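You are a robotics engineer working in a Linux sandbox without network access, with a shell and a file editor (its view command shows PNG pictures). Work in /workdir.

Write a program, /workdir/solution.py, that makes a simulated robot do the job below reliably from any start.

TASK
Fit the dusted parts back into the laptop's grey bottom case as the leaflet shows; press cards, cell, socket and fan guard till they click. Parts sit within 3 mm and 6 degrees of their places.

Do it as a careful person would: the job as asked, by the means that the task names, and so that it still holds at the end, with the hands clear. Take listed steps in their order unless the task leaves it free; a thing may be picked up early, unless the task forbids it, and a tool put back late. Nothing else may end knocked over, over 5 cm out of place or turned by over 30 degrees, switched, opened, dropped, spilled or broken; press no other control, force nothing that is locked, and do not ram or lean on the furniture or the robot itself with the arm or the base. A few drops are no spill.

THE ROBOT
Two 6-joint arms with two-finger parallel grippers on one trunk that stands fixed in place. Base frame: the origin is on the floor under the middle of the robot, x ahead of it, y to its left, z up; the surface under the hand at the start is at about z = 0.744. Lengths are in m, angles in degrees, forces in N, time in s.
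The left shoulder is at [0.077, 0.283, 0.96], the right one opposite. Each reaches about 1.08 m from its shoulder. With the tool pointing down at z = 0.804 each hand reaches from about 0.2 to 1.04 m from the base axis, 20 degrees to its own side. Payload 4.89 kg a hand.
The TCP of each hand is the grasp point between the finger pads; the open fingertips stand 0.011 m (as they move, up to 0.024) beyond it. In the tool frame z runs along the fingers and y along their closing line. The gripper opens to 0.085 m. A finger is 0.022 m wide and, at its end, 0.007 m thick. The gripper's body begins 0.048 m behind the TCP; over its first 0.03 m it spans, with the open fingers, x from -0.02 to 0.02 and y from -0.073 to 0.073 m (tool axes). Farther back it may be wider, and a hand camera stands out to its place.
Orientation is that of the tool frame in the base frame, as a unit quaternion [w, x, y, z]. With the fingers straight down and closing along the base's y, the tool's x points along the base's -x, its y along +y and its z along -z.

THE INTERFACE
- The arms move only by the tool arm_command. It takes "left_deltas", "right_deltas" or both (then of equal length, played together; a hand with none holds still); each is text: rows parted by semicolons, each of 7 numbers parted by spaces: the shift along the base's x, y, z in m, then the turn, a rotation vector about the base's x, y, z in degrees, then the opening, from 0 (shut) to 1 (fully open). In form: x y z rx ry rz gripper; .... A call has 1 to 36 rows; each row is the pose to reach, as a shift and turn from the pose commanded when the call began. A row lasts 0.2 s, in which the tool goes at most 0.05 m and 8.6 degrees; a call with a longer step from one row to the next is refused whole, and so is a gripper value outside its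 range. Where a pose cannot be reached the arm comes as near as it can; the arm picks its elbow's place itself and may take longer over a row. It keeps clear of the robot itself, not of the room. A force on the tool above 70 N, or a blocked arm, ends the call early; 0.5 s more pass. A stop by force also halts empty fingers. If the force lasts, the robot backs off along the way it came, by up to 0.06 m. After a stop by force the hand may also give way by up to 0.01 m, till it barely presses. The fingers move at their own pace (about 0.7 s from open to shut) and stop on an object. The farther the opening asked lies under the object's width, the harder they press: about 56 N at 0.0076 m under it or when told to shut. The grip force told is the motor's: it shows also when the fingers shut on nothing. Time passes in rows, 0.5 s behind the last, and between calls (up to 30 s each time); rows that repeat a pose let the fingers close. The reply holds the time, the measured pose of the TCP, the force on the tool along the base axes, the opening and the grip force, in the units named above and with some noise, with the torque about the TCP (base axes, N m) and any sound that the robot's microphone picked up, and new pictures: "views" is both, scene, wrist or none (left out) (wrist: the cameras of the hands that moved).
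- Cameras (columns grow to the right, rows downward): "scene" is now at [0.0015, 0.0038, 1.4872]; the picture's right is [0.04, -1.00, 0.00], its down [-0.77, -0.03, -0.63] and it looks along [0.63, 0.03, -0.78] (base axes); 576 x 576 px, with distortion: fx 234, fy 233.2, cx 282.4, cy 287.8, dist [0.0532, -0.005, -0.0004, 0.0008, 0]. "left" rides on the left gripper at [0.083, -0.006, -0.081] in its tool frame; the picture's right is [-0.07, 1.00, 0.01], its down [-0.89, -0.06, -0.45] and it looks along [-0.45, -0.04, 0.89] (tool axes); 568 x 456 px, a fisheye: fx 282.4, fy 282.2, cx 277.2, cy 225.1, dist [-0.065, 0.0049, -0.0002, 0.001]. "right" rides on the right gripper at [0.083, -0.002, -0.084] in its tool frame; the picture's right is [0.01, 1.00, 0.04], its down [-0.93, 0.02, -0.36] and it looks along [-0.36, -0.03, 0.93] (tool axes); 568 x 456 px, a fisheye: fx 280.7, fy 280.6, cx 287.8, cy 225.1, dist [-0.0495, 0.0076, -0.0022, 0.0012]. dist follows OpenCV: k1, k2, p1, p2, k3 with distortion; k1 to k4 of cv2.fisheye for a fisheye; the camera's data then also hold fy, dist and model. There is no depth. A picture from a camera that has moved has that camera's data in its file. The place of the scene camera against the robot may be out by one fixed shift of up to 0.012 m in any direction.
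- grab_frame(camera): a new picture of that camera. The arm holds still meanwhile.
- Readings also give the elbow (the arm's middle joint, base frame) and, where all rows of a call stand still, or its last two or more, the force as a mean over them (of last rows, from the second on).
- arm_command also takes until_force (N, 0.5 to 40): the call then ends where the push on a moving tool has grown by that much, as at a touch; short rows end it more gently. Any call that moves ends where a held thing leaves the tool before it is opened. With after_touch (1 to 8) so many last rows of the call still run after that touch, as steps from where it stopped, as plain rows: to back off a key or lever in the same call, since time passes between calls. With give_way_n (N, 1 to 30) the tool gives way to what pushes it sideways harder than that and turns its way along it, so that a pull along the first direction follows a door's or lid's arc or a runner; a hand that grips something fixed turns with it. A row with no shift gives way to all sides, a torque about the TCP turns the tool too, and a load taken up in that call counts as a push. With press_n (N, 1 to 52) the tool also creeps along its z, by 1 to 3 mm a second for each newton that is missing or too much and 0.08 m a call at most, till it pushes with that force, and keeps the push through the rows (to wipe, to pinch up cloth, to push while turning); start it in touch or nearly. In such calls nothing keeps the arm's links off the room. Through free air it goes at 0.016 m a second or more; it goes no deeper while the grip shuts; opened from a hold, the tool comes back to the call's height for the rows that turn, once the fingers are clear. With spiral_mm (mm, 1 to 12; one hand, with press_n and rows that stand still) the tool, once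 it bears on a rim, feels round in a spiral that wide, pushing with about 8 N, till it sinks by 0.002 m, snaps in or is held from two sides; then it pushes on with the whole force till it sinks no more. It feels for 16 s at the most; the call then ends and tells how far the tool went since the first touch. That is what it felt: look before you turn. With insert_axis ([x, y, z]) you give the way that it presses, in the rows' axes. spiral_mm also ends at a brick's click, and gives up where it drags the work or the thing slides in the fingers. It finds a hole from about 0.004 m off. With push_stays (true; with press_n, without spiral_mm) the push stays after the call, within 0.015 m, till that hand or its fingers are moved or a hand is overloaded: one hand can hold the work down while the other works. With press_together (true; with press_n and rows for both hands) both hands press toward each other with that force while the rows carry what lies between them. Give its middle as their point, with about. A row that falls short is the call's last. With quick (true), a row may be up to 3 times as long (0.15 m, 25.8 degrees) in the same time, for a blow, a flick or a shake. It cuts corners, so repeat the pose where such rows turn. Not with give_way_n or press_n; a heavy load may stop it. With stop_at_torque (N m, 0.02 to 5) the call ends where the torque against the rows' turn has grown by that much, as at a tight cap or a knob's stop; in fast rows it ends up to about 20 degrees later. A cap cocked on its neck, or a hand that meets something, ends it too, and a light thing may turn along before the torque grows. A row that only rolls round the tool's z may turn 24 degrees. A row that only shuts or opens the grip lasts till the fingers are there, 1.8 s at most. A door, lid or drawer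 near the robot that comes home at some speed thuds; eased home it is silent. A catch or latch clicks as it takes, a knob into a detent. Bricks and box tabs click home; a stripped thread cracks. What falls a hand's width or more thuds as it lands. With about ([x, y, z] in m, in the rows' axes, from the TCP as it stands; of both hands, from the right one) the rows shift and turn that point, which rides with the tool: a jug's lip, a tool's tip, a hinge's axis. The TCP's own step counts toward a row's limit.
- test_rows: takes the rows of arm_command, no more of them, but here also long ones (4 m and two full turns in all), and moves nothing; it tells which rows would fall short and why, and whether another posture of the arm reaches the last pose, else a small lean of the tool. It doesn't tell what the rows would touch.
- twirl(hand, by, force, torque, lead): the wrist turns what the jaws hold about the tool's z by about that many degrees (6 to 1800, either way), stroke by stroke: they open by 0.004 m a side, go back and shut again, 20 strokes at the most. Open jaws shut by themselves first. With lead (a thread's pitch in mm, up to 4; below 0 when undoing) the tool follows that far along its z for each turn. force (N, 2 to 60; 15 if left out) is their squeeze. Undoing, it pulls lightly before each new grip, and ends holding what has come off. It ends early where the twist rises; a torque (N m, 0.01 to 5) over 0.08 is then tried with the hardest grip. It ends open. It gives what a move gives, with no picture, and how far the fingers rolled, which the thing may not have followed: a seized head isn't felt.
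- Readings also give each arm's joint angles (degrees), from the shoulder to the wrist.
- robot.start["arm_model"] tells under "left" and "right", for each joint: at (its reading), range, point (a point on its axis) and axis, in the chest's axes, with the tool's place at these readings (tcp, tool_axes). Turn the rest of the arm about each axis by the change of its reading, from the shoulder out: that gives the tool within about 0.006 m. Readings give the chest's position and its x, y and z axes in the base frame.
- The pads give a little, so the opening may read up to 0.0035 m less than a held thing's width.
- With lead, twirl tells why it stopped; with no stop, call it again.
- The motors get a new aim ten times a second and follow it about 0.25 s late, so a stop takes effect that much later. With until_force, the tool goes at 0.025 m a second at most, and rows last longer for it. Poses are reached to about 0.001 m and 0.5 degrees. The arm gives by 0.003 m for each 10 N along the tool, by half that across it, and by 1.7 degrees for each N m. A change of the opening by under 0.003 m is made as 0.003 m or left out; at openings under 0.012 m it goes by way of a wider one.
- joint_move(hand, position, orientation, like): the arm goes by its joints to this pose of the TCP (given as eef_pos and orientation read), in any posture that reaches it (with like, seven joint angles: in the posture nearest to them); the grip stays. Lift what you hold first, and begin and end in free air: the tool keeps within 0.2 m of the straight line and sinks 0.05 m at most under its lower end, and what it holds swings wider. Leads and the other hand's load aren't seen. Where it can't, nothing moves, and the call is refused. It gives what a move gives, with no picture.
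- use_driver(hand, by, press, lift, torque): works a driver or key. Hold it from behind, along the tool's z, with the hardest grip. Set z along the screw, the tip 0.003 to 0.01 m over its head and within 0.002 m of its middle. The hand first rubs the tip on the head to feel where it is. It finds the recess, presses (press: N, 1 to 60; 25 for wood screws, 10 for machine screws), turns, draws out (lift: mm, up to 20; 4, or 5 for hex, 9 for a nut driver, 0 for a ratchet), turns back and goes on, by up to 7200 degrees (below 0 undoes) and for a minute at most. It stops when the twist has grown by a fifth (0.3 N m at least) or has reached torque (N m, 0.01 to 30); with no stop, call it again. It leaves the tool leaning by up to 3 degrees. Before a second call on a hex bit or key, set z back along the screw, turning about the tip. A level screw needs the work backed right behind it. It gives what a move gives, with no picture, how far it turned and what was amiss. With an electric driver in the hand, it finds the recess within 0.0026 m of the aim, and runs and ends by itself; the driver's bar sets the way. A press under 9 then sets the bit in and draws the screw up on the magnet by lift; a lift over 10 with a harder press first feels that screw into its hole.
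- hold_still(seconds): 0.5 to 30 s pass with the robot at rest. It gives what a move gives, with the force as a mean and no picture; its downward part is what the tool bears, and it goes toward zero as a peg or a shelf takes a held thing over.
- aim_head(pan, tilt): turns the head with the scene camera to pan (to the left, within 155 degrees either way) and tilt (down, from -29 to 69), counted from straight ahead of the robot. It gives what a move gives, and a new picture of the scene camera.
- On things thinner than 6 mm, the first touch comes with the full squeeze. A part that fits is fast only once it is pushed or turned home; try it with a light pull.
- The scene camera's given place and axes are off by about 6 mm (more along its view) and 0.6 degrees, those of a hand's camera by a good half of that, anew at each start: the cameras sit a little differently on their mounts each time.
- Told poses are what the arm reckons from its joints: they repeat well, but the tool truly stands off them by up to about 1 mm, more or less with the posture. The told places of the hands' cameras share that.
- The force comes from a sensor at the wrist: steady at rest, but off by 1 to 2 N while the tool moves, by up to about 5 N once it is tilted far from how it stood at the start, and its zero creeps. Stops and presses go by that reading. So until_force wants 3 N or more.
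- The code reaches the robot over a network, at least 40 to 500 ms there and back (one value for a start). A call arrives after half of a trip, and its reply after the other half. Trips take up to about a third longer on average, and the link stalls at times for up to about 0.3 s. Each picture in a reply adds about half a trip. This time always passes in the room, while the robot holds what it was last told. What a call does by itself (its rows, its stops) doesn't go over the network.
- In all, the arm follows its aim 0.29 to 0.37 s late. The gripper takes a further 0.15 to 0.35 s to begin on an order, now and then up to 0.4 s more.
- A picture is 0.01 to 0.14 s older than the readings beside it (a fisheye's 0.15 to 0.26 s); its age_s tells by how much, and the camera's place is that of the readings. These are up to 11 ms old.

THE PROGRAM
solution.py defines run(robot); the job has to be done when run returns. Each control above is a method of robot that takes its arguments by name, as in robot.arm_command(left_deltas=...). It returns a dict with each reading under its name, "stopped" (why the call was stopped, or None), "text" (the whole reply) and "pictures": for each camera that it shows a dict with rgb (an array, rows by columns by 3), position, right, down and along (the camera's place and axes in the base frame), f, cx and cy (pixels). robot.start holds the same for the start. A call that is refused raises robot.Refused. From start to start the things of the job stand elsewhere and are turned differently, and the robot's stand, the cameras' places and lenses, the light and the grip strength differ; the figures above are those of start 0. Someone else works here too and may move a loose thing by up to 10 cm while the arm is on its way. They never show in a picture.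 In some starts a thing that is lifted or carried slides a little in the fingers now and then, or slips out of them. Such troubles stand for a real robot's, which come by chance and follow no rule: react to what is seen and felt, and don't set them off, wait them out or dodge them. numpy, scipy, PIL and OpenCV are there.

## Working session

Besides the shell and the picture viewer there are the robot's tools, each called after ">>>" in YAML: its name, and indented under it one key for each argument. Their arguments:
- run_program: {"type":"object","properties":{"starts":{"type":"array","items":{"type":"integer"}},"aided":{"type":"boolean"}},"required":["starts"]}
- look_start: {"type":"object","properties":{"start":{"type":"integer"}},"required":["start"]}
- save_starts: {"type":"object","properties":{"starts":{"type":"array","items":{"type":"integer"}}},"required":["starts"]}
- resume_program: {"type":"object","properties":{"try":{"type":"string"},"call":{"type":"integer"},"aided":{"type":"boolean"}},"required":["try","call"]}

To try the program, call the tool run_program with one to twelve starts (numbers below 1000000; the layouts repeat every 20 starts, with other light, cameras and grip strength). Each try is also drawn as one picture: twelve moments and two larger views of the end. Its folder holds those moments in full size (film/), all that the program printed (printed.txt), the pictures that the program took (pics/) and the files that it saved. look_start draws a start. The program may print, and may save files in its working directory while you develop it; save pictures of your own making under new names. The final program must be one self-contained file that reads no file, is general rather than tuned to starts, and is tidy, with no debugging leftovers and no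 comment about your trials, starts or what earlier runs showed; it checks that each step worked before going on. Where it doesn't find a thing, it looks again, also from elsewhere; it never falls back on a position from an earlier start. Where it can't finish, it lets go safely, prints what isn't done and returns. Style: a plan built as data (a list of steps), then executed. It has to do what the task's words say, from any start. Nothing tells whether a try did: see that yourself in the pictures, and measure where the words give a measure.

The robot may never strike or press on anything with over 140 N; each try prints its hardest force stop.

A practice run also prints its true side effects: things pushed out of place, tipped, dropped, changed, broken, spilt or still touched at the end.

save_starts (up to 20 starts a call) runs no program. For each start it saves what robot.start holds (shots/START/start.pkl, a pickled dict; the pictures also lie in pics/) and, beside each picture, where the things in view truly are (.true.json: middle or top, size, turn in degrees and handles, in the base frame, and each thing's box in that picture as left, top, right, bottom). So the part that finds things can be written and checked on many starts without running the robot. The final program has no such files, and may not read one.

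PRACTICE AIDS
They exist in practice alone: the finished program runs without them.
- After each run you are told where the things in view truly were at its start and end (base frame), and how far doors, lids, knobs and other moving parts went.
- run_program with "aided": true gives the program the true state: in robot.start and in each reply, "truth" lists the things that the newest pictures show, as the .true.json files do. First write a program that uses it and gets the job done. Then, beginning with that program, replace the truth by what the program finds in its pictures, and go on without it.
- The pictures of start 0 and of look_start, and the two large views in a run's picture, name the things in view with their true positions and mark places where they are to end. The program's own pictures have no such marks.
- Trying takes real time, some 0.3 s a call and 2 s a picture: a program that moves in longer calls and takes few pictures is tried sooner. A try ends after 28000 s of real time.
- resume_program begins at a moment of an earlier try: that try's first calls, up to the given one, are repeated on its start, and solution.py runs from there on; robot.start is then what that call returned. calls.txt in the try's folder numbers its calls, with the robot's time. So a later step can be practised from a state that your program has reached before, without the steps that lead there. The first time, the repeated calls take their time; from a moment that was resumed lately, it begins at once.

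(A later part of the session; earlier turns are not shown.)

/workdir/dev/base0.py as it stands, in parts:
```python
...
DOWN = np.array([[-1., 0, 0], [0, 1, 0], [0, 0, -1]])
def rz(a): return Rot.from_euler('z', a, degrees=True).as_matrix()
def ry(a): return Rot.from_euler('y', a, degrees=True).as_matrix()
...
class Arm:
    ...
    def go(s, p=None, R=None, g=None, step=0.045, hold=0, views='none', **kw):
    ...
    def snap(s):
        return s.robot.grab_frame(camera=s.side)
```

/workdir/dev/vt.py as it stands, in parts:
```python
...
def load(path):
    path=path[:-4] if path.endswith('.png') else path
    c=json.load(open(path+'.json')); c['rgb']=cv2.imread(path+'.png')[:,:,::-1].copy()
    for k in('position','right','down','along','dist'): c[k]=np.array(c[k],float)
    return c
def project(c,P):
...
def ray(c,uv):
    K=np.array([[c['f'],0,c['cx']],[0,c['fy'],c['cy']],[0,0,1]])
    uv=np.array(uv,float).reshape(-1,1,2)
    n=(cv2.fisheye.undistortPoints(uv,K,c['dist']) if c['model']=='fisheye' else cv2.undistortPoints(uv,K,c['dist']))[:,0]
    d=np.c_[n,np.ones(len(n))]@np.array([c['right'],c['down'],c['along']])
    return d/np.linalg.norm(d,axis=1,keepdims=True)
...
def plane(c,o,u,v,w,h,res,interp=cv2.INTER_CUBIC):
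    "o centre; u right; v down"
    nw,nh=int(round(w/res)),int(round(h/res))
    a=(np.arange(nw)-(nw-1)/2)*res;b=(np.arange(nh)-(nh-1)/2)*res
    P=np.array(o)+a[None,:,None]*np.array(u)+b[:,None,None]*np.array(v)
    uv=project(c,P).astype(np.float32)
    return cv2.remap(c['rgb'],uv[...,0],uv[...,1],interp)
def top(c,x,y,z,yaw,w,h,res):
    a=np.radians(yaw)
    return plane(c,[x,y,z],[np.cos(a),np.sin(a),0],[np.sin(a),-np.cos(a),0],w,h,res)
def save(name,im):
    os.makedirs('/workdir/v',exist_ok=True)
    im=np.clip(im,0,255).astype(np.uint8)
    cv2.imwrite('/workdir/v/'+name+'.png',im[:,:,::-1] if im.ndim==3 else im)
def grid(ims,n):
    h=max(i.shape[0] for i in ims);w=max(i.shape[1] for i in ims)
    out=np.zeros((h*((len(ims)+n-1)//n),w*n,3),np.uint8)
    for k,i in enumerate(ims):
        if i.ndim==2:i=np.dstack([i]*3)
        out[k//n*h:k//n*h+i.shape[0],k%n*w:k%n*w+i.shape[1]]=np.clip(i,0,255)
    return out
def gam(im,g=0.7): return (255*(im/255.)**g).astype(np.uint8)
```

>>> run_program:
  starts: [0]
  aided: true

```text
start 0: the program ran to its end; ended at 32 s after 32 calls; force stops 0; side effects: none; picture: runs/005_start0/film.png
truly, at the start (base frame, m): dusted mainboard middle [0.716, 0.294, 0.767], turned -172.0 degrees; laptop processor middle [0.631, 0.192, 0.76], turned 100.0 degrees; copper heat pipe middle [0.732, 0.393, 0.757], turned 87.0 degrees; laptop fan middle [0.648, 0.409, 0.755], turned 168.0 degrees; laptop battery middle [0.903, -0.225, 0.756], turned 92.0 degrees; laptop disk middle [0.818, -0.19, 0.763], turned 85.0 degrees; laptop speaker middle [0.724, -0.155, 0.755], turned -141.0 degrees; laptop speaker middle [0.663, -0.26, 0.755], turned -64.0 degrees; port board middle [0.815, -0.306, 0.762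], turned -87.0 degrees; steel fan guard middle [0.644, 0.331, 0.759], turned 98.0 degrees; laptop memory card middle [0.641, 0.109, 0.759], turned 64.0 degrees; laptop memory card middle [0.645, 0.01, 0.759], turned 99.0 degrees; wireless card middle [0.644, -0.069, 0.759], turned 73.0 degrees; flash card middle [0.652, -0.127, 0.759], turned -93.0 degrees; charging socket middle [0.591, -0.009, 0.75], turned 18.0 degrees; blue work tray middle [0.771, 0.062, 0.753], turned -87.0 degrees
truly, at the end (base frame, m): dusted mainboard middle [0.72, 0.103, 0.769], turned -127.0 degrees; laptop processor middle [0.631, 0.192, 0.76], turned 101.0 degrees; copper heat pipe middle [0.739, 0.343, 0.757], turned 74.0 degrees; laptop fan middle [0.648, 0.409, 0.755], turned 168.0 degrees; laptop battery middle [0.903, -0.225, 0.756], turned 92.0 degrees; laptop disk middle [0.818, -0.19, 0.763], turned 85.0 degrees; laptop speaker middle [0.724, -0.155, 0.755], turned -141.0 degrees; laptop speaker middle [0.663, -0.26, 0.755], turned -64.0 degrees; port board middle [0.815, -0.306, 0.762], turned -87.0 degrees; steel fan guard middle [0.645, 0.328, 0.759], turned 95.0 degrees; laptop memory card middle [0.641, 0.109, 0.759], turned 64.0 degrees; laptop memory card middle [0.645, 0.01, 0.759], turned 99.0 degrees; wireless card middle [0.644, -0.069, 0.759], turned 73.0 degrees; flash card middle [0.652, -0.127, 0.759], turned -93.0 degrees; clock cell middle [0.636, 0.232, 0.751], turned 78.0 degrees; charging socket middle [0.591, -0.009, 0.75], turned 18.0 degrees
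time_s: 9.0
left_eef_pos: [0.8499, 0.2999, 1.0005]
left_orientation: [-0.138, 0.815, -0.217, 0.519]
left_wrist_force: [-0.4, 1.3, -0.6]
left_torque: [-0.03, -0.08, -0.22]
left_gripper_width: 0.0851
left_finger_force: 0.0
left_joint angles: [-1.4, 37.2, 0.0, 99.6, 201.8, 88.7, 149.7]
left_elbow: [0.3171, 0.419, 1.2981]
right_eef_pos: [0.5498, -0.4003, 1.0501]
right_orientation: [0.0, 0.0, 1.0, 0.0]
right_wrist_force: [0.0, 0.8, -0.7]
right_torque: [-0.09, 0.01, -0.01]
right_gripper_width: 0.0851
right_finger_force: 0.1
right_joint angles: [-13.5, -1.3, 0.0, 105.0, 103.7, 90.0, -13.6]
right_elbow: [0.052, -0.4109, 1.385]
left joints allow a turn about the tool's z of: [320.0, -20.0]
chest position: [-0.0, 0.0001, 0.9599]
chest axes: [[1.0, 0.0, 0.0], [0.0, 1.0, 0.0], [0.0, 0.0, 1.0]]
head pan, tilt: [2.5, 50.8]
[1.02154064 0.35583306 0.92031247] [1.0212 0.356  0.9207] [-0.4  0.7 -0.3]
[1.02648573 0.27598604 0.92031247] [1.0264 0.2756 0.9204] [-0.7  0.9 -0.1]
[1.03143082 0.19613902 0.92031247] [1.0313 0.1963 0.9206] [-0.7  1.4 -0.1]
[1.03637592 0.11629201 0.92031247] [1.0368 0.1163 0.9204] [-0.2  1.2  0. ]
[1.04132101 0.03644499 0.92031247] [1.041  0.0362 0.9211] [-0.2  1.5 -0.1]
[0.9969455  0.03445803 0.84203816] [0.9974 0.034  0.8422] [-0.1  0.6 -0.2]
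[0.99200041 0.11430504 0.84203816] [0.9919 0.1142 0.8422] [-0.6  0.4 -0.3]
[0.98705532 0.19415206 0.84203816] [0.9872 0.1943 0.8417] [-0.6  0.3 -0.5]
[0.98211022 0.27399908 0.84203816] [0.9819 0.2739 0.8419] [-0.4  0.9 -0.1]
[0.97716513 0.35384609 0.84203816] [0.9773 0.3541 0.8426] [-0.2  0.4 -0.3]
[0.95900196 0.35303282 0.81      ] [0.9601 0.353  0.8163] [-0.4  1.   0. ]
[0.96394705 0.2731858  0.81      ] [0.9642 0.2746 0.8121] [-0.3  0.8 -0.3]
STOPPED stopped in row 4 (left hand): the arm was blocked (forearm on something outside); the commanded pose is now the measured one
[0.97012841 0.17337703 0.81      ] [0.9702 0.2055 0.817 ] [-0.5  0.8 -0.6]
[0.97754605 0.05360651 0.81      ] [0.9788 0.0555 0.8158] [-0.3  1.   0.1]
```

```bash
cd /workdir/dev && python3 -c "
from vt import *
fs=sorted(glob.glob('../runs/005_start0/pics/*_left.png'))[1:]
BL=np.array([0.9596, 0.3794, 0.743]);BR=np.array([0.9855,-0.0388,0.743]);TL=np.array([1.107,0.386,1.003])
u=(BR-BL)/np.linalg.norm(BR-BL); v=(TL-BL)/np.linalg.norm(TL-BL); n=np.cross(u,v)
pos=[(a,b) for b,al in ((0.225,(0.05,0.13,0.21,0.29,0.37)),(0.135,(0.37,0.29,0.21,0.13,0.05)),(0.05,(0.05,0.13,0.23,0.35))) for a in al]
ims=[gam(plane(load(f),BL+u*a+v*b,u,-v,0.10 if k<12 else 0.14,0.105,0.00016)) for k,(f,(a,b)) in enumerate(zip(fs,pos))]
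save('l1',grid(ims[:5]+[ims[9]],3));save('l2',grid([ims[k] for k in(8,7,6,5,10,11)],3));save('l3',grid(ims[12:],2))
"
```

```text
(no output)
```

View /workdir/v/l1.png

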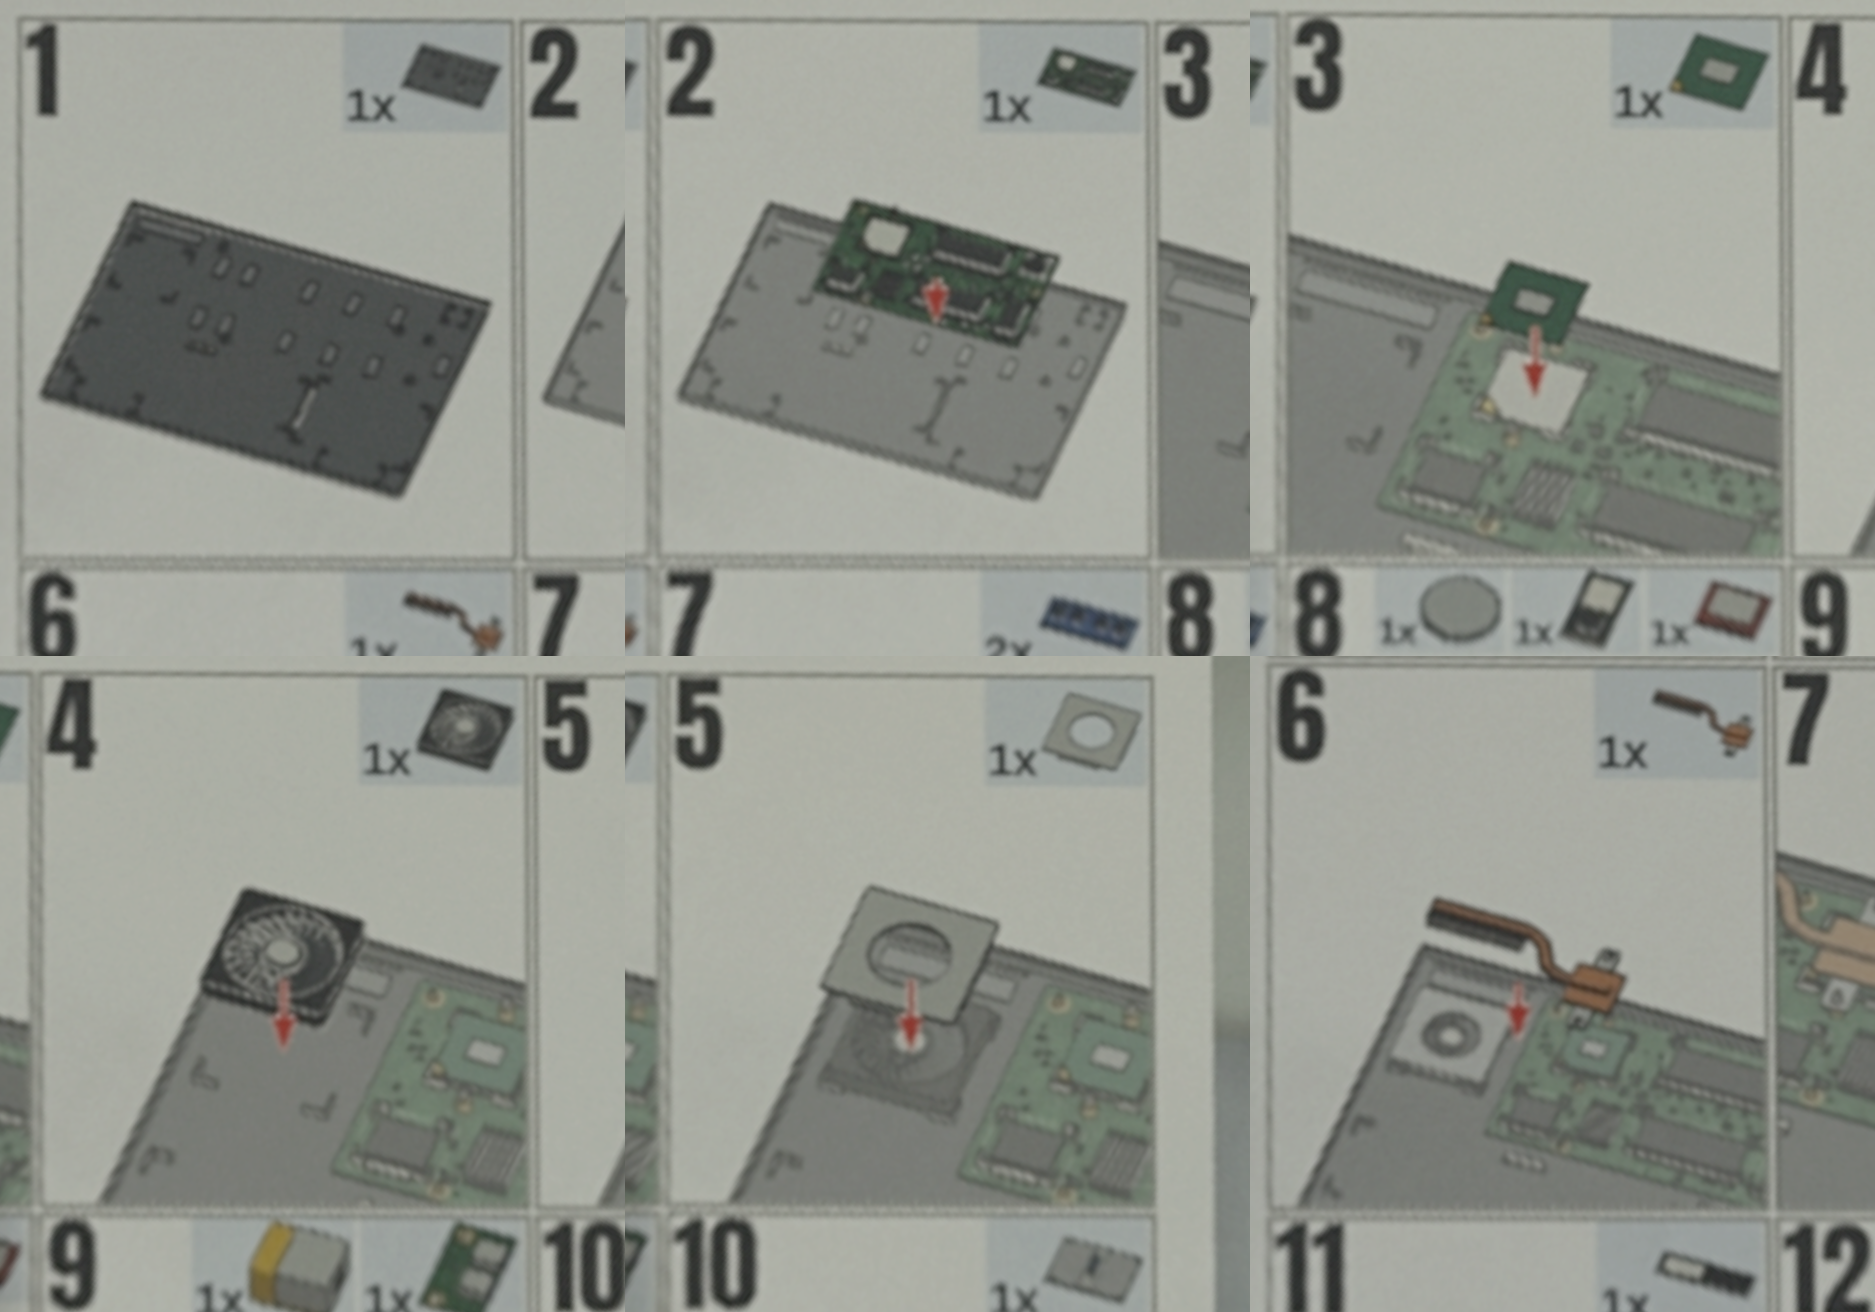

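View /workdir/v/l2.png

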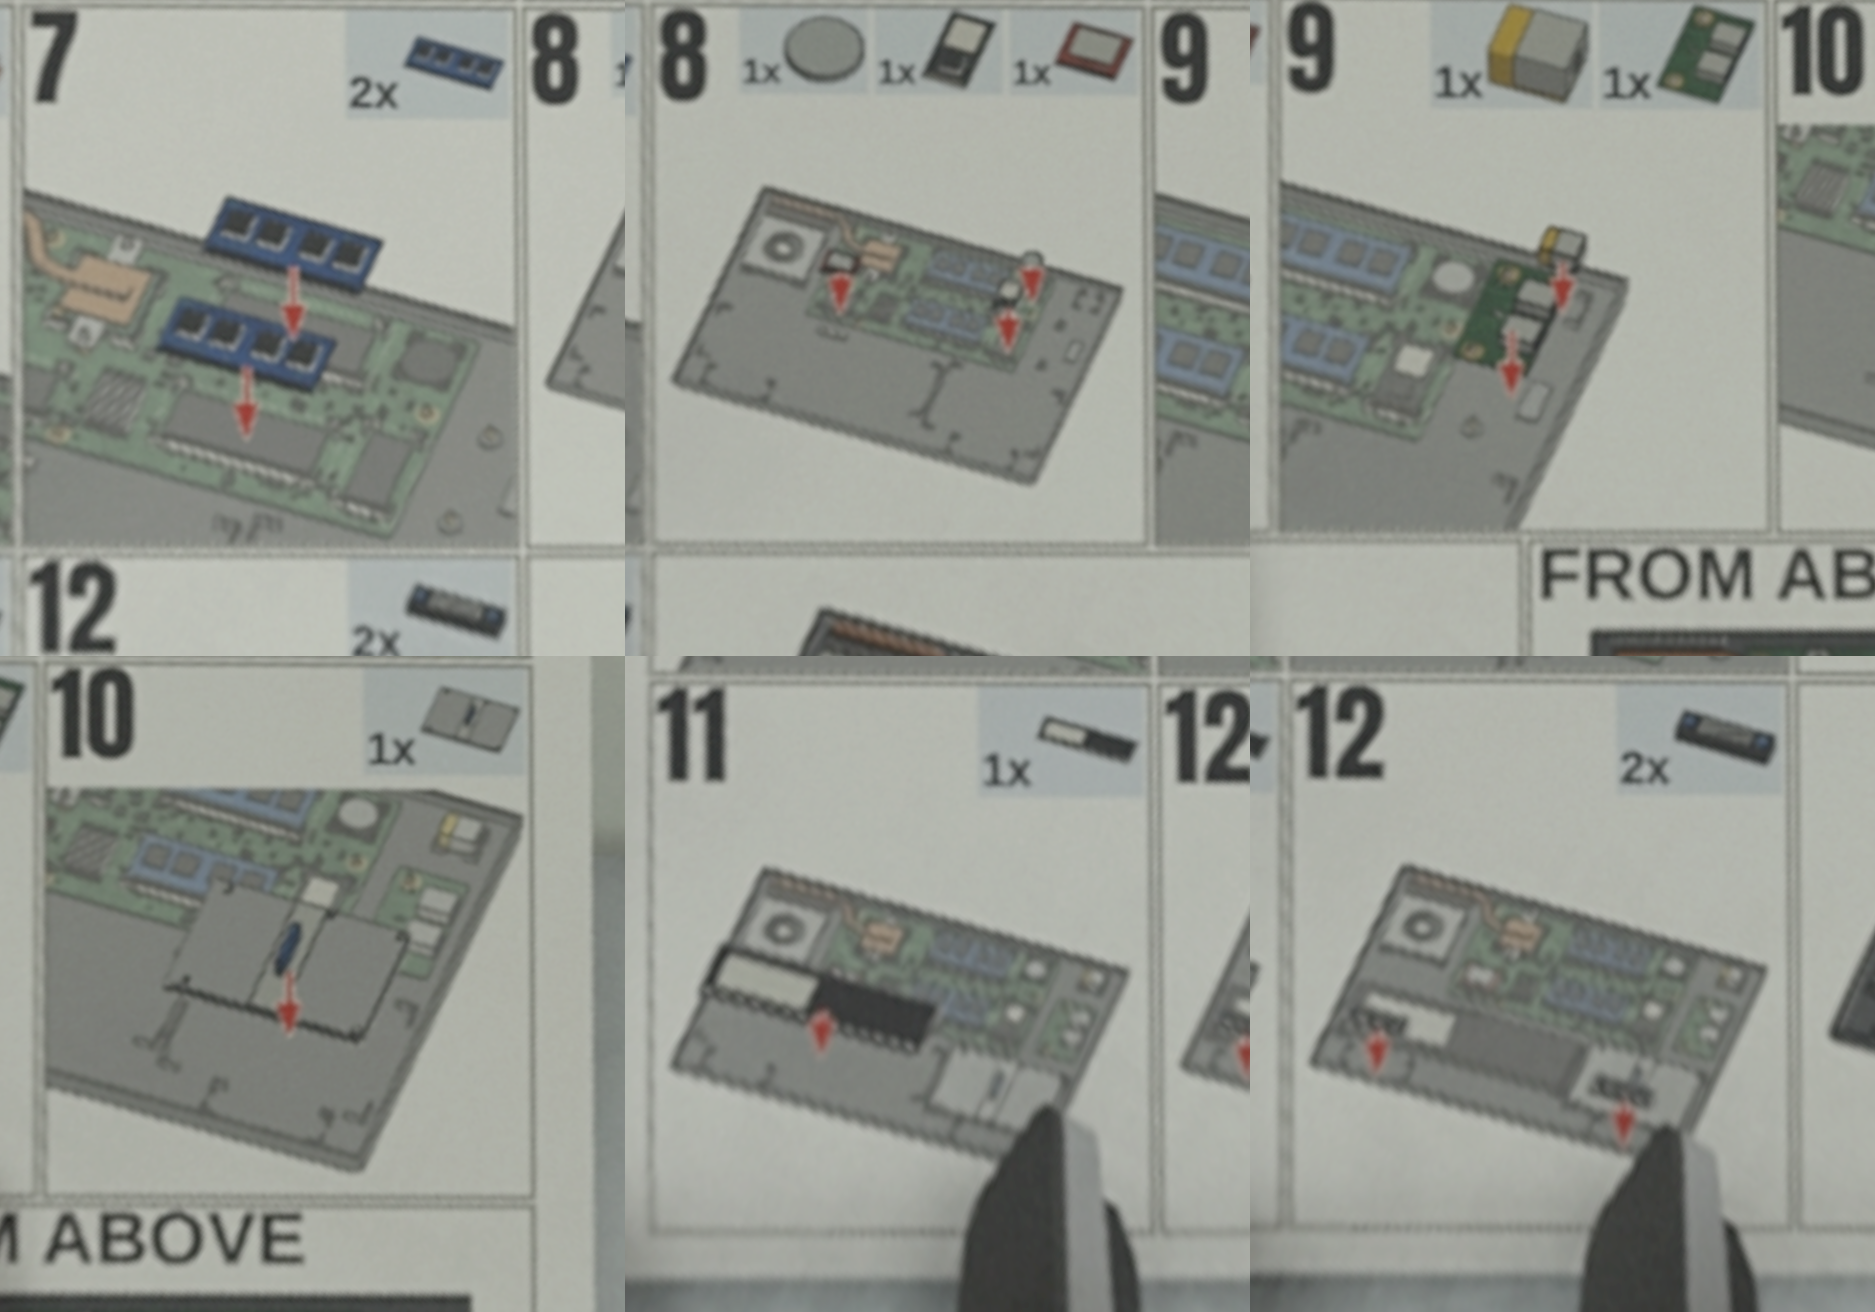

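View /workdir/v/l3.png

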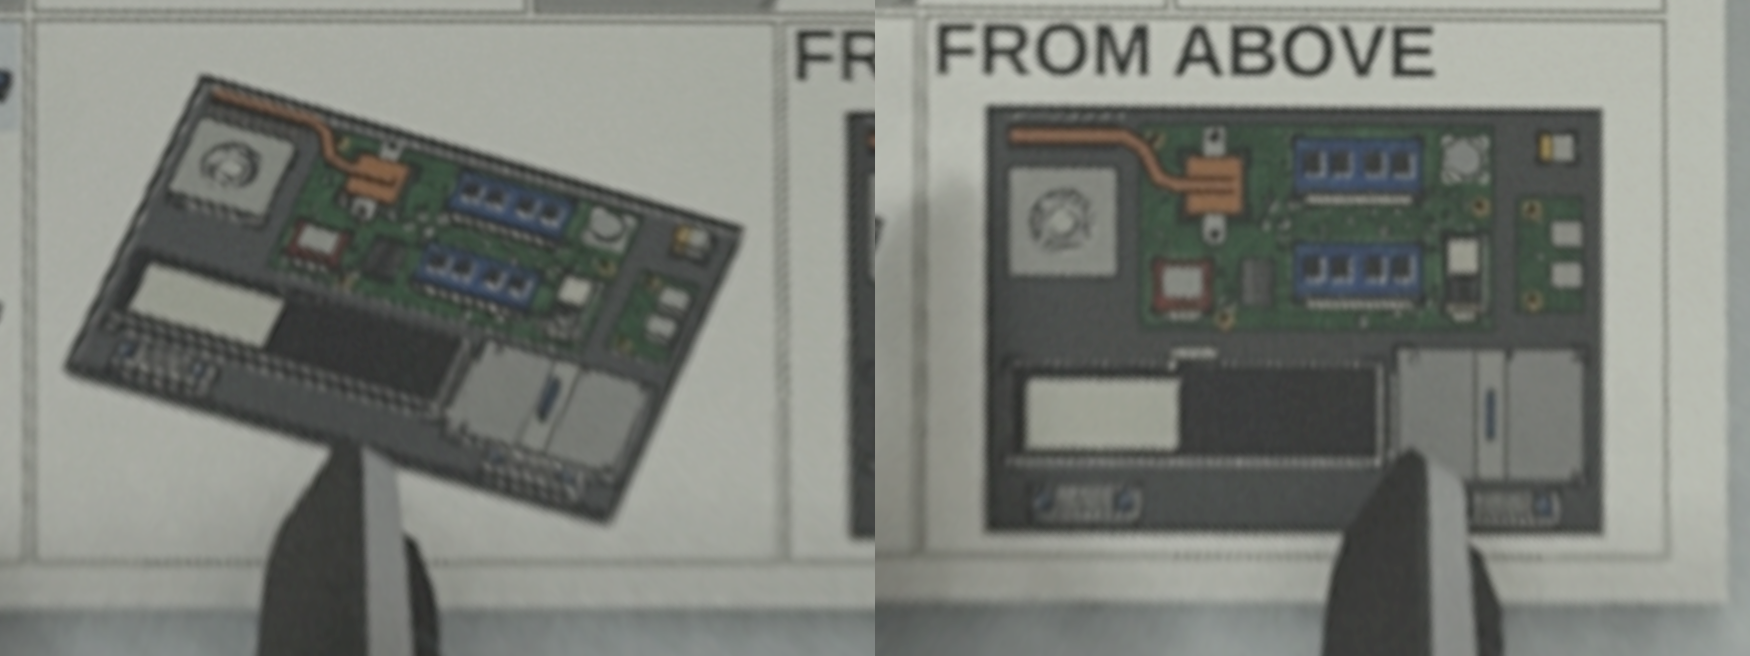

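```bash
cd /workdir/dev && python3 -c "
from vt import *
d='../runs/004_start0/pics/'
ims=[gam(load(d+n)['rgb'][::-1,::-1]) for n in ('027_left','029_left','031_left','040_right','043_right','045_right')]
save('a',grid(ims,3))
save('b',gam(top(load(d+'047_right'),0.815,0.06,0.753,-87,0.40,0.28,0.00025)))
"
```

```text
(no output)
```

View /workdir/v/a.png

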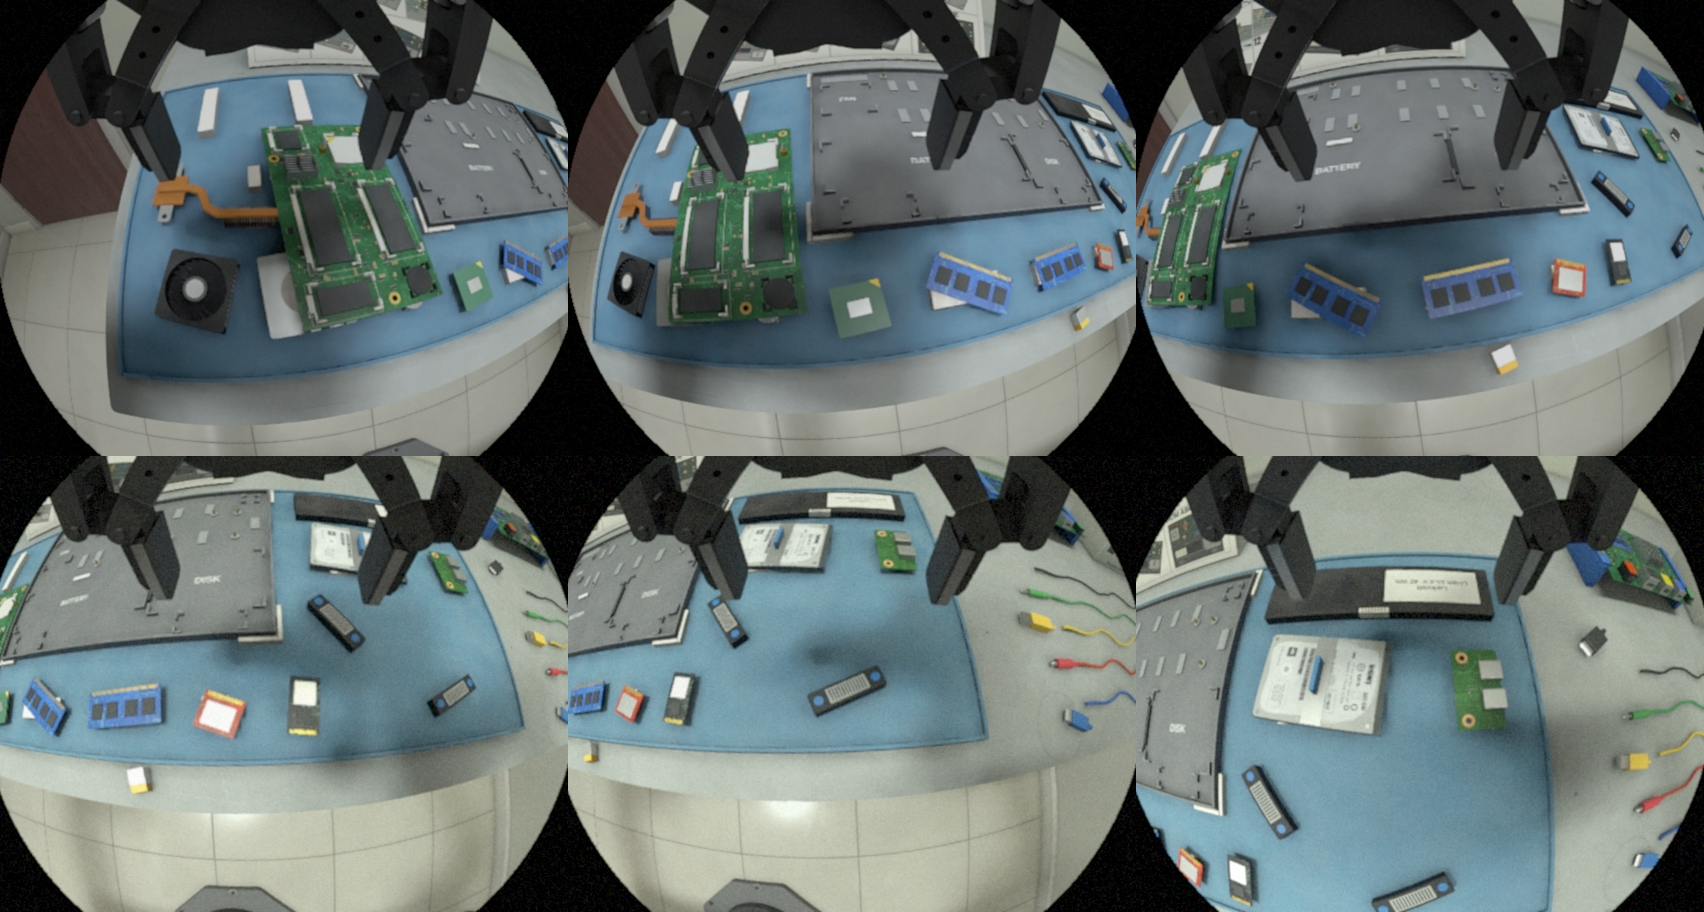

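View /workdir/v/b.png

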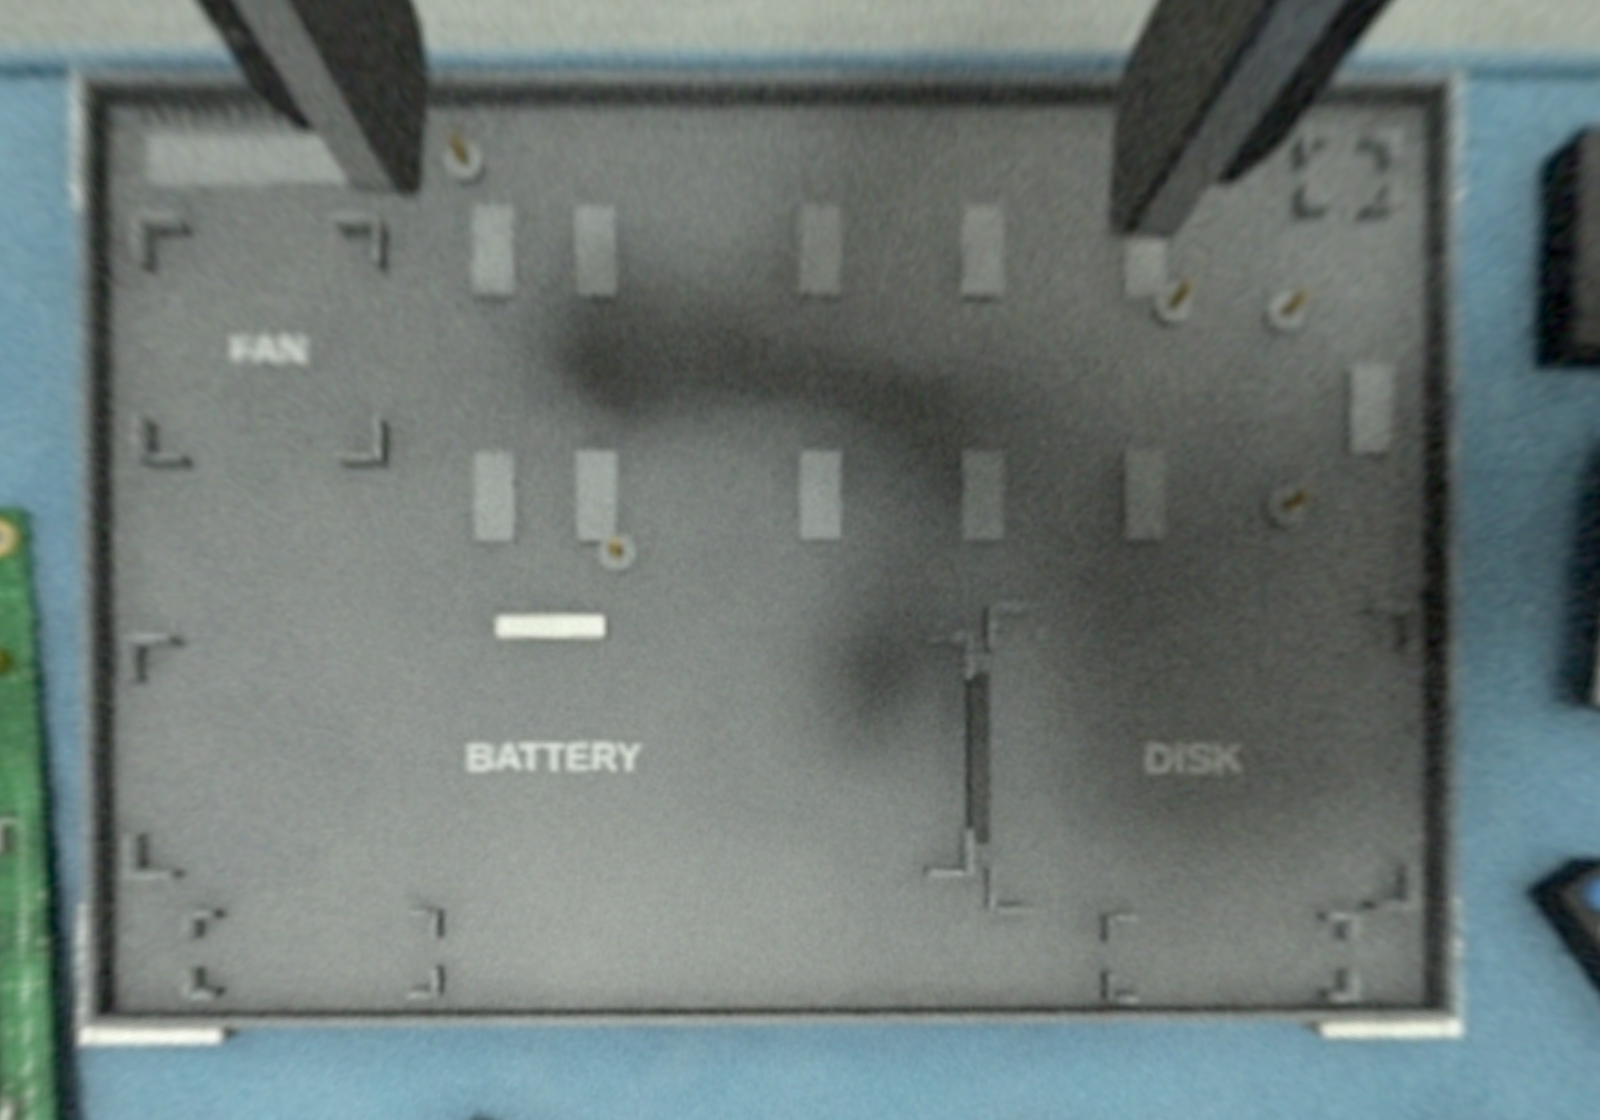

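```bash
cd /workdir/dev && cat > ex3.py <<'E'
def look(A, tgt, yaw, tilt, h, ahead=20):
    # camera h above the target, which is seen `ahead` degrees off the vertical
    Rt = rz(yaw) @ ry(-tilt) @ DOWN
    cam = np.array(tgt) + rz(yaw) @ np.array([-h*np.tan(np.radians(ahead)), 0, h])
    p = cam - Rt @ np.array([0.083, -0.004, -0.082])
    while abs(yaw - A.yaw) > 150:
        A.yaw += 100*np.sign(yaw-A.yaw); A.go(A.cp+[0,0,0.01], rz(A.yaw)@DOWN)
    A.yaw = yaw
    A.go(p, Rt, hold=1)
    r = A.snap()
    pic = dict(r['pictures'][A.side]); pic.update(side=A.side, p=A.p, R=A.R, cp=A.cp, cR=A.cR, tgt=tgt, yaw=yaw, tilt=tilt, joints=A.r[A.side+'_joint angles'])
    PICS.append(pic)
PICS=[]
def run(robot):
    L, R = Arm(robot, 'left'), Arm(robot, 'right'); L.yaw=R.yaw=0
    R.go([0.5, -0.45, 1.0])
    L.go([0.7,0.3,0.95])
    a=np.radians(135); mb=np.array([0.855,0.288,0.768])
    left=[mb+rz(135)@[x,y,0] for x,y in((-0.06,0.028),(-0.06,-0.028),(0.0,-0.028),(0.0,0.028),(0.06,0.028),(0.06,-0.028))]
    left+=[[0.711,0.36,0.768],[0.711,0.29,0.768],[0.622,0.401,0.764],[0.625,0.292,0.765],[0.61,0.185,0.765],[0.611,0.077,0.765]]
    for k,yaw in enumerate((-135,-45,45,135)):
        for t in (left if k%2==0 else left[::-1]):
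            far = t[0]>0.8 and abs(yaw)>90
            look(L,t,yaw,10 if far else 22,0.105 if far else 0.088)
    for t in left: look(L,t,0,0,0.12,ahead=0)
    L.go([0.5,0.45,1.0],DOWN)
    R.go([0.65,-0.2,0.95])
    right=[[0.621,-0.024,0.765],[0.62,-0.133,0.765],[0.65,-0.225,0.765],[0.773,-0.268,0.768],[0.781,-0.358,0.767],[0.886,-0.295,0.766]]
    for k,yaw in enumerate((-135,-45,45,135)):
        for t in (right if k%2==0 else right[::-1]):
            look(R,t,yaw,22,0.085)
    for t in right: look(R,t,0,0,0.12,ahead=0)
    pickle.dump(PICS,open('data.pkl','wb'))
E
cat base0.py ex3.py > ../solution.py; python3 -c "
from vt import *
for s in range(20):
    o=[]
    for c in ('left','right'):
        g=cv2.cvtColor(load('../shots/%d/pics/000_%s'%(s,c))['rgb'],cv2.COLOR_RGB2GRAY).astype(np.float32)[100:350,100:460]
        def gm(x): return np.hypot(cv2.Sobel(x,-1,1,0),cv2.Sobel(x,-1,0,1))
        a=gm(g);b=gm(cv2.GaussianBlur(g,(0,0),1.5))
        o.append('%s sharp %.2f noise %.1f mean %.0f'%(c,np.percentile(a,99.5)/np.percentile(b,99.5),np.median(np.abs(g-cv2.GaussianBlur(g,(0,0),1.5)))*1.48,g.mean()))
    print(s,o)
"
```

```text
0 ['left sharp 1.74 noise 1.6 mean 92', 'right sharp 1.64 noise 3.1 mean 123']
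1 ['left sharp 2.11 noise 1.8 mean 94', 'right sharp 1.74 noise 1.6 mean 101']
2 ['left sharp 1.97 noise 2.2 mean 121', 'right sharp 1.94 noise 1.3 mean 118']
3 ['left sharp 1.62 noise 1.8 mean 126', 'right sharp 1.73 noise 1.6 mean 123']
4 ['left sharp 2.13 noise 1.4 mean 103', 'right sharp 1.85 noise 1.5 mean 105']
5 ['left sharp 1.77 noise 1.6 mean 134', 'right sharp 1.49 noise 1.1 mean 120']
6 ['left sharp 1.87 noise 1.7 mean 115', 'right sharp 1.89 noise 2.1 mean 106']
7 ['left sharp 2.23 noise 2.9 mean 117', 'right sharp 1.91 noise 2.2 mean 111']
8 ['left sharp 1.76 noise 1.8 mean 125', 'right sharp 1.74 noise 3.3 mean 152']
9 ['left sharp 1.85 noise 1.7 mean 126', 'right sharp 1.63 noise 3.0 mean 128']
10 ['left sharp 2.07 noise 2.5 mean 99', 'right sharp 1.96 noise 1.7 mean 116']
11 ['left sharp 1.74 noise 2.0 mean 114', 'right sharp 1.95 noise 1.5 mean 105']
12 ['left sharp 1.90 noise 1.3 mean 94', 'right sharp 1.69 noise 2.1 mean 111']
13 ['left sharp 1.79 noise 2.8 mean 115', 'right sharp 1.81 noise 1.4 mean 95']
14 ['left sharp 2.13 noise 1.6 mean 108', 'right sharp 1.80 noise 2.0 mean 112']
15 ['left sharp 1.88 noise 1.4 mean 124', 'right sharp 1.90 noise 1.4 mean 114']
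16 ['left sharp 2.04 noise 3.1 mean 127', 'right sharp 1.95 noise 1.9 mean 115']
17 ['left sharp 1.62 noise 1.4 mean 116', 'right sharp 1.79 noise 2.2 mean 115']
18 ['left sharp 2.10 noise 1.4 mean 129', 'right sharp 1.56 noise 2.2 mean 132']
19 ['left sharp 2.00 noise 1.5 mean 126', 'right sharp 1.86 noise 2.0 mean 122']
```

>>> run_program:
  starts: [4]
  aided: true

```text
start 4: the program ran to its end; ended at 185 s after 184 calls; force stops 0; side effects: none; picture: runs/006_start4/film.png
truly, at the start (base frame, m): dusted mainboard middle [0.855, 0.288, 0.773], turned 135.0 degrees; laptop processor middle [0.607, 0.157, 0.764], turned 91.0 degrees; copper heat pipe middle [0.711, 0.331, 0.761], turned -88.0 degrees; laptop fan middle [0.622, 0.401, 0.759], turned -163.0 degrees; laptop battery middle [0.886, -0.295, 0.76], turned 88.0 degrees; laptop disk middle [0.773, -0.268, 0.767], turned 96.0 degrees; laptop speaker middle [0.668, -0.192, 0.759], turned 91.0 degrees; laptop speaker middle [0.63, -0.342, 0.759], turned -85.0 degrees; port board middle [0.781, -0.358, 0.767], turned 100.0 degrees; steel fan guard middle [0.625, 0.292, 0.763], turned -81.0 degrees; laptop memory card middle [0.611, 0.077, 0.763], turned 101.0 degrees; laptop memory card middle [0.621, -0.024, 0.763], turned 88.0 degrees; wireless card middle [0.62, -0.102, 0.763], turned -107.0 degrees; flash card middle [0.619, -0.165, 0.763], turned 90.0 degrees; clock cell middle [0.61, 0.215, 0.763], turned -108.0 degrees; charging socket middle [0.634, -0.248, 0.76], turned 134.0 degrees
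truly, at the end (base frame, m): dusted mainboard middle [0.855, 0.288, 0.773], turned 135.0 degrees; laptop processor middle [0.607, 0.157, 0.764], turned 91.0 degrees; copper heat pipe middle [0.711, 0.331, 0.761], turned -88.0 degrees; laptop fan middle [0.622, 0.401, 0.759], turned -163.0 degrees; laptop battery middle [0.886, -0.295, 0.76], turned 88.0 degrees; laptop disk middle [0.773, -0.268, 0.767], turned 96.0 degrees; laptop speaker middle [0.668, -0.192, 0.759], turned 91.0 degrees; laptop speaker middle [0.63, -0.342, 0.759], turned -85.0 degrees; port board middle [0.781, -0.358, 0.767], turned 100.0 degrees; steel fan guard middle [0.625, 0.292, 0.763], turned -81.0 degrees; laptop memory card middle [0.611, 0.077, 0.763], turned 101.0 degrees; laptop memory card middle [0.621, -0.024, 0.763], turned 88.0 degrees; wireless card middle [0.62, -0.102, 0.763], turned -107.0 degrees; flash card middle [0.619, -0.165, 0.763], turned 90.0 degrees; clock cell middle [0.61, 0.215, 0.763], turned -108.0 degrees; charging socket middle [0.634, -0.248, 0.76], turned 134.0 degrees
```

```bash
cd /workdir/dev && cat > ba.py <<'E'
from vt import *
import pickle,sys
from scipy.spatial.transform import Rotation as Rot
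from scipy.optimize import least_squares
P=pickle.load(open('../runs/006_start4/data.pkl','rb'))
def camR(c):
    M=np.array([c['right'],c['down'],c['along']]).T
    u,_,v=np.linalg.svd(M);return u@v
out=[]
for side in('left','right'):
    pics=[p for p in P if p['side']==side]
    mp=np.array([p['R'].T@(p['position']-p['p']) for p in pics]); print(side,'mount',mp.mean(0),mp.std(0))
    mr=Rot.from_matrix([p['R'].T@camR(p) for p in pics]); print(np.degrees((mr*mr.mean().inv()).as_rotvec()).std(0))
    print('cmd err',np.array([p['p']-p['cp'] for p in pics]).std(0), np.array([Rot.from_matrix(p['R']@p['cR'].T).as_rotvec(degrees=True) for p in pics]).std(0))
    g=np.array([cv2.cvtColor(p['rgb'],cv2.COLOR_RGB2GRAY) for p in pics])
    m=(np.percentile(g,60,axis=0)>75).astype(np.uint8); m[300:]=0; m=cv2.erode(m,np.ones((11,11)))
    save('mask_'+side,np.percentile(g,60,axis=0)*2)
    sift=cv2.SIFT_create(600,contrastThreshold=0.02); F=[]
    res=0.0003;W=0.16
    for p in pics:
        t=p['tgt'];im=top(p,t[0],t[1],t[2],0,W,W,res); mk=top(dict(p,rgb=m*255),t[0],t[1],t[2],0,W,W,res)
        k,d=sift.detectAndCompute(cv2.cvtColor(im,cv2.COLOR_RGB2GRAY),mk)
        xy=(np.array([a.pt for a in k])-0.25-(im.shape[0]-1)/2)*res
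        X=np.c_[t[0]+xy[:,0],t[1]-xy[:,1],np.full(len(k),t[2])]
        F.append((X,d,project(p,X)))
    pairs=[]
    for i in range(len(pics)):
        for j in range(i):
            if np.linalg.norm(np.subtract(pics[i]['tgt'],pics[j]['tgt']))>0.07: continue
            ms=cv2.BFMatcher().knnMatch(F[i][1],F[j][1],k=2)
            for a,b in ms:
                if a.distance<0.65*b.distance and np.linalg.norm(F[i][0][a.queryIdx]-F[j][0][a.trainIdx])<0.012:
                    pairs.append((i,j,*F[i][2][a.queryIdx],*F[j][2][a.trainIdx]))
    pairs=np.array(pairs);I=pairs[:,0].astype(int);J=pairs[:,1].astype(int);print(len(pairs))
    Rs=np.array([camR(p) for p in pics]);Ts=np.array([p['position'] for p in pics])
    def poses(x):
        R=Rs@Rot.from_rotvec(x[3:6]).as_matrix();T=Ts+Rs@x[:3]
        return R,T
    def resid(x):
        R,T=poses(x)
        c=dict(pics[0],right=[1,0,0],down=[0,1,0],along=[0,0,1])
        if len(x)>6: c.update(f=c['f']*(1+x[6]),fy=c['fy']*(1+x[6]),cx=c['cx']+x[7]*280,cy=c['cy']+x[8]*280,dist=c['dist']+[x[9],0,0,0])
        a=np.einsum('nij,nj->ni',R[I],ray(c,pairs[:,2:4]));b=np.einsum('nij,nj->ni',R[J],ray(c,pairs[:,4:6]))
        n=np.cross(a,b);n/=np.linalg.norm(n,axis=1,keepdims=True)
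        return np.sum(n*(T[I]-T[J]),1)*1000
    for n in(10,6):
        s=least_squares(resid,np.zeros(n),loss='soft_l1',f_scale=0.2,x_scale=1e-3)
        s=least_squares(resid,s.x,loss='cauchy',f_scale=0.1,x_scale=1e-3)
        print(np.round(s.x[:3]*1000,2),np.round(np.degrees(s.x[3:6]),3),s.x[6:],'med',np.median(np.abs(resid(np.zeros(6)))),np.median(np.abs(s.fun)))
    R,T=poses(s.x)
    r=s.fun; pm=[np.median(r[(I==i)&(J==j)]) for i,j in set(zip(I,J)) if ((I==i)&(J==j)).sum()>15]
    print('pair medians std',np.std(pm),len(pm))
    for p,r,t in zip(pics,R,T): out.append(dict(p,position=t,right=r[:,0],down=r[:,1],along=r[:,2]))
pickle.dump(out,open('cal4.pkl','wb'))
E
time python3 ba.py
```

```text
left mount [ 0.08203273 -0.00222504 -0.08101679] [0.00016411 0.00019021 0.00019963]
[0.0827368  0.07922189 0.04624913]
cmd err [0.0133604  0.01258277 0.00029972] [0.08227782 0.14103737 0.08340543]
400
[ 3.47 -0.7   0.79] [-0.908  0.57  -0.308] [-0.00095866  0.00730694  0.01803957 -0.00546289] med 3.595641278287636 0.33147810236425734
[ 3.57 -3.71  1.97] [-0.353 -0.037 -0.218] [] med 3.595641278287636 0.3533900697786892
pair medians std 0.08427127124532205 2
right mount [ 0.08161214  0.00653944 -0.08155806] [0.00020839 0.00017616 0.00016351]
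[0.07725038 0.07495207 0.05129626]
cmd err [0.00023766 0.00031739 0.00023756] [0.09474295 0.12094514 0.10784866]
579
[-2.39  1.91 -0.62] [ 0.958 -0.382  0.399] [ 0.00188601 -0.00846266 -0.03022106 -0.01071471] med 2.1468289889528274 0.1743663213089816
[-1.93  4.79 -0.73] [ 0.325 -0.031  0.254] [] med 2.1468289889528274 0.1876692845856776
pair medians std 0.22428248537855064 11
real	0m5.769s
user	0m6.814s
sys	0m0.347s
```

```bash
cd /workdir/dev && python3 -c "
from vt import *
import pickle
P=pickle.load(open('cal4.pkl','rb'))
for k,p in enumerate(P):
    if np.linalg.norm(p['p']-p['cp'])>0.002: print(k,p['p'],p['cp'],p['yaw'],p['joints'])
print(P[0]['position'],P[0]['right'])
save('a',grid([P[k]['rgb'] for k in(0,14,26,30,33)]+[cv2.imread('../v/mask_left.png')],3))
"
```

```text
49 [0.965  0.2375 0.8052] [1.0002254  0.26937258 0.806     ] 0 [3.1, 83.3, 0.0, 1.4, 84.9, 90.0, 3.0]
50 [0.9234 0.2792 0.8057] [0.95779899 0.31179899 0.806     ] 0 [0.5, 64.5, 0.0, 39.7, 104.4, 90.0, 0.4]
51 [0.8837 0.2395 0.8061] [0.91820101 0.27220101 0.806     ] 0 [3.2, 58.6, 0.0, 51.3, 110.3, 90.1, 3.2]
52 [0.8412 0.2816 0.8058] [0.8757746  0.31462742 0.806     ] 0 [0.3, 51.3, 0.0, 65.8, 117.4, 90.0, 0.3]
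53 [0.8805 0.3215 0.8056] [0.91537258 0.3542254  0.806     ] 0 [-2.5, 56.0, 0.0, 56.5, 112.8, 90.0, -2.5]
54 [0.7596 0.3312 0.8055] [0.794 0.364 0.806] 0 [-3.7, 40.7, 0.0, 86.1, 127.2, 90.0, -3.8]
55 [0.7594 0.262  0.8061] [0.794 0.294 0.806] 0 [2.0, 42.0, 0.0, 83.6, 125.9, 90.0, 1.9]
56 [0.6701 0.3729 0.8014] [0.705 0.405 0.802] 0 [-8.2, 31.4, 0.0, 104.2, 135.8, 90.0, -8.3]
57 [0.6732 0.263  0.8026] [0.708 0.296 0.803] 0 [2.2, 33.4, 0.0, 100.2, 133.9, 90.1, 2.1]
58 [0.6583 0.1562 0.8023] [0.693 0.189 0.803] 0 [12.0, 35.6, 0.0, 96.3, 132.2, 90.2, 12.0]
59 [0.6593 0.048  0.8028] [0.694 0.081 0.803] 0 [20.9, 41.0, 0.0, 86.0, 127.3, 90.2, 20.9]
[0.90881166 0.24835572 0.86837231] [ 0.62487444 -0.78063179  0.01208055]
```

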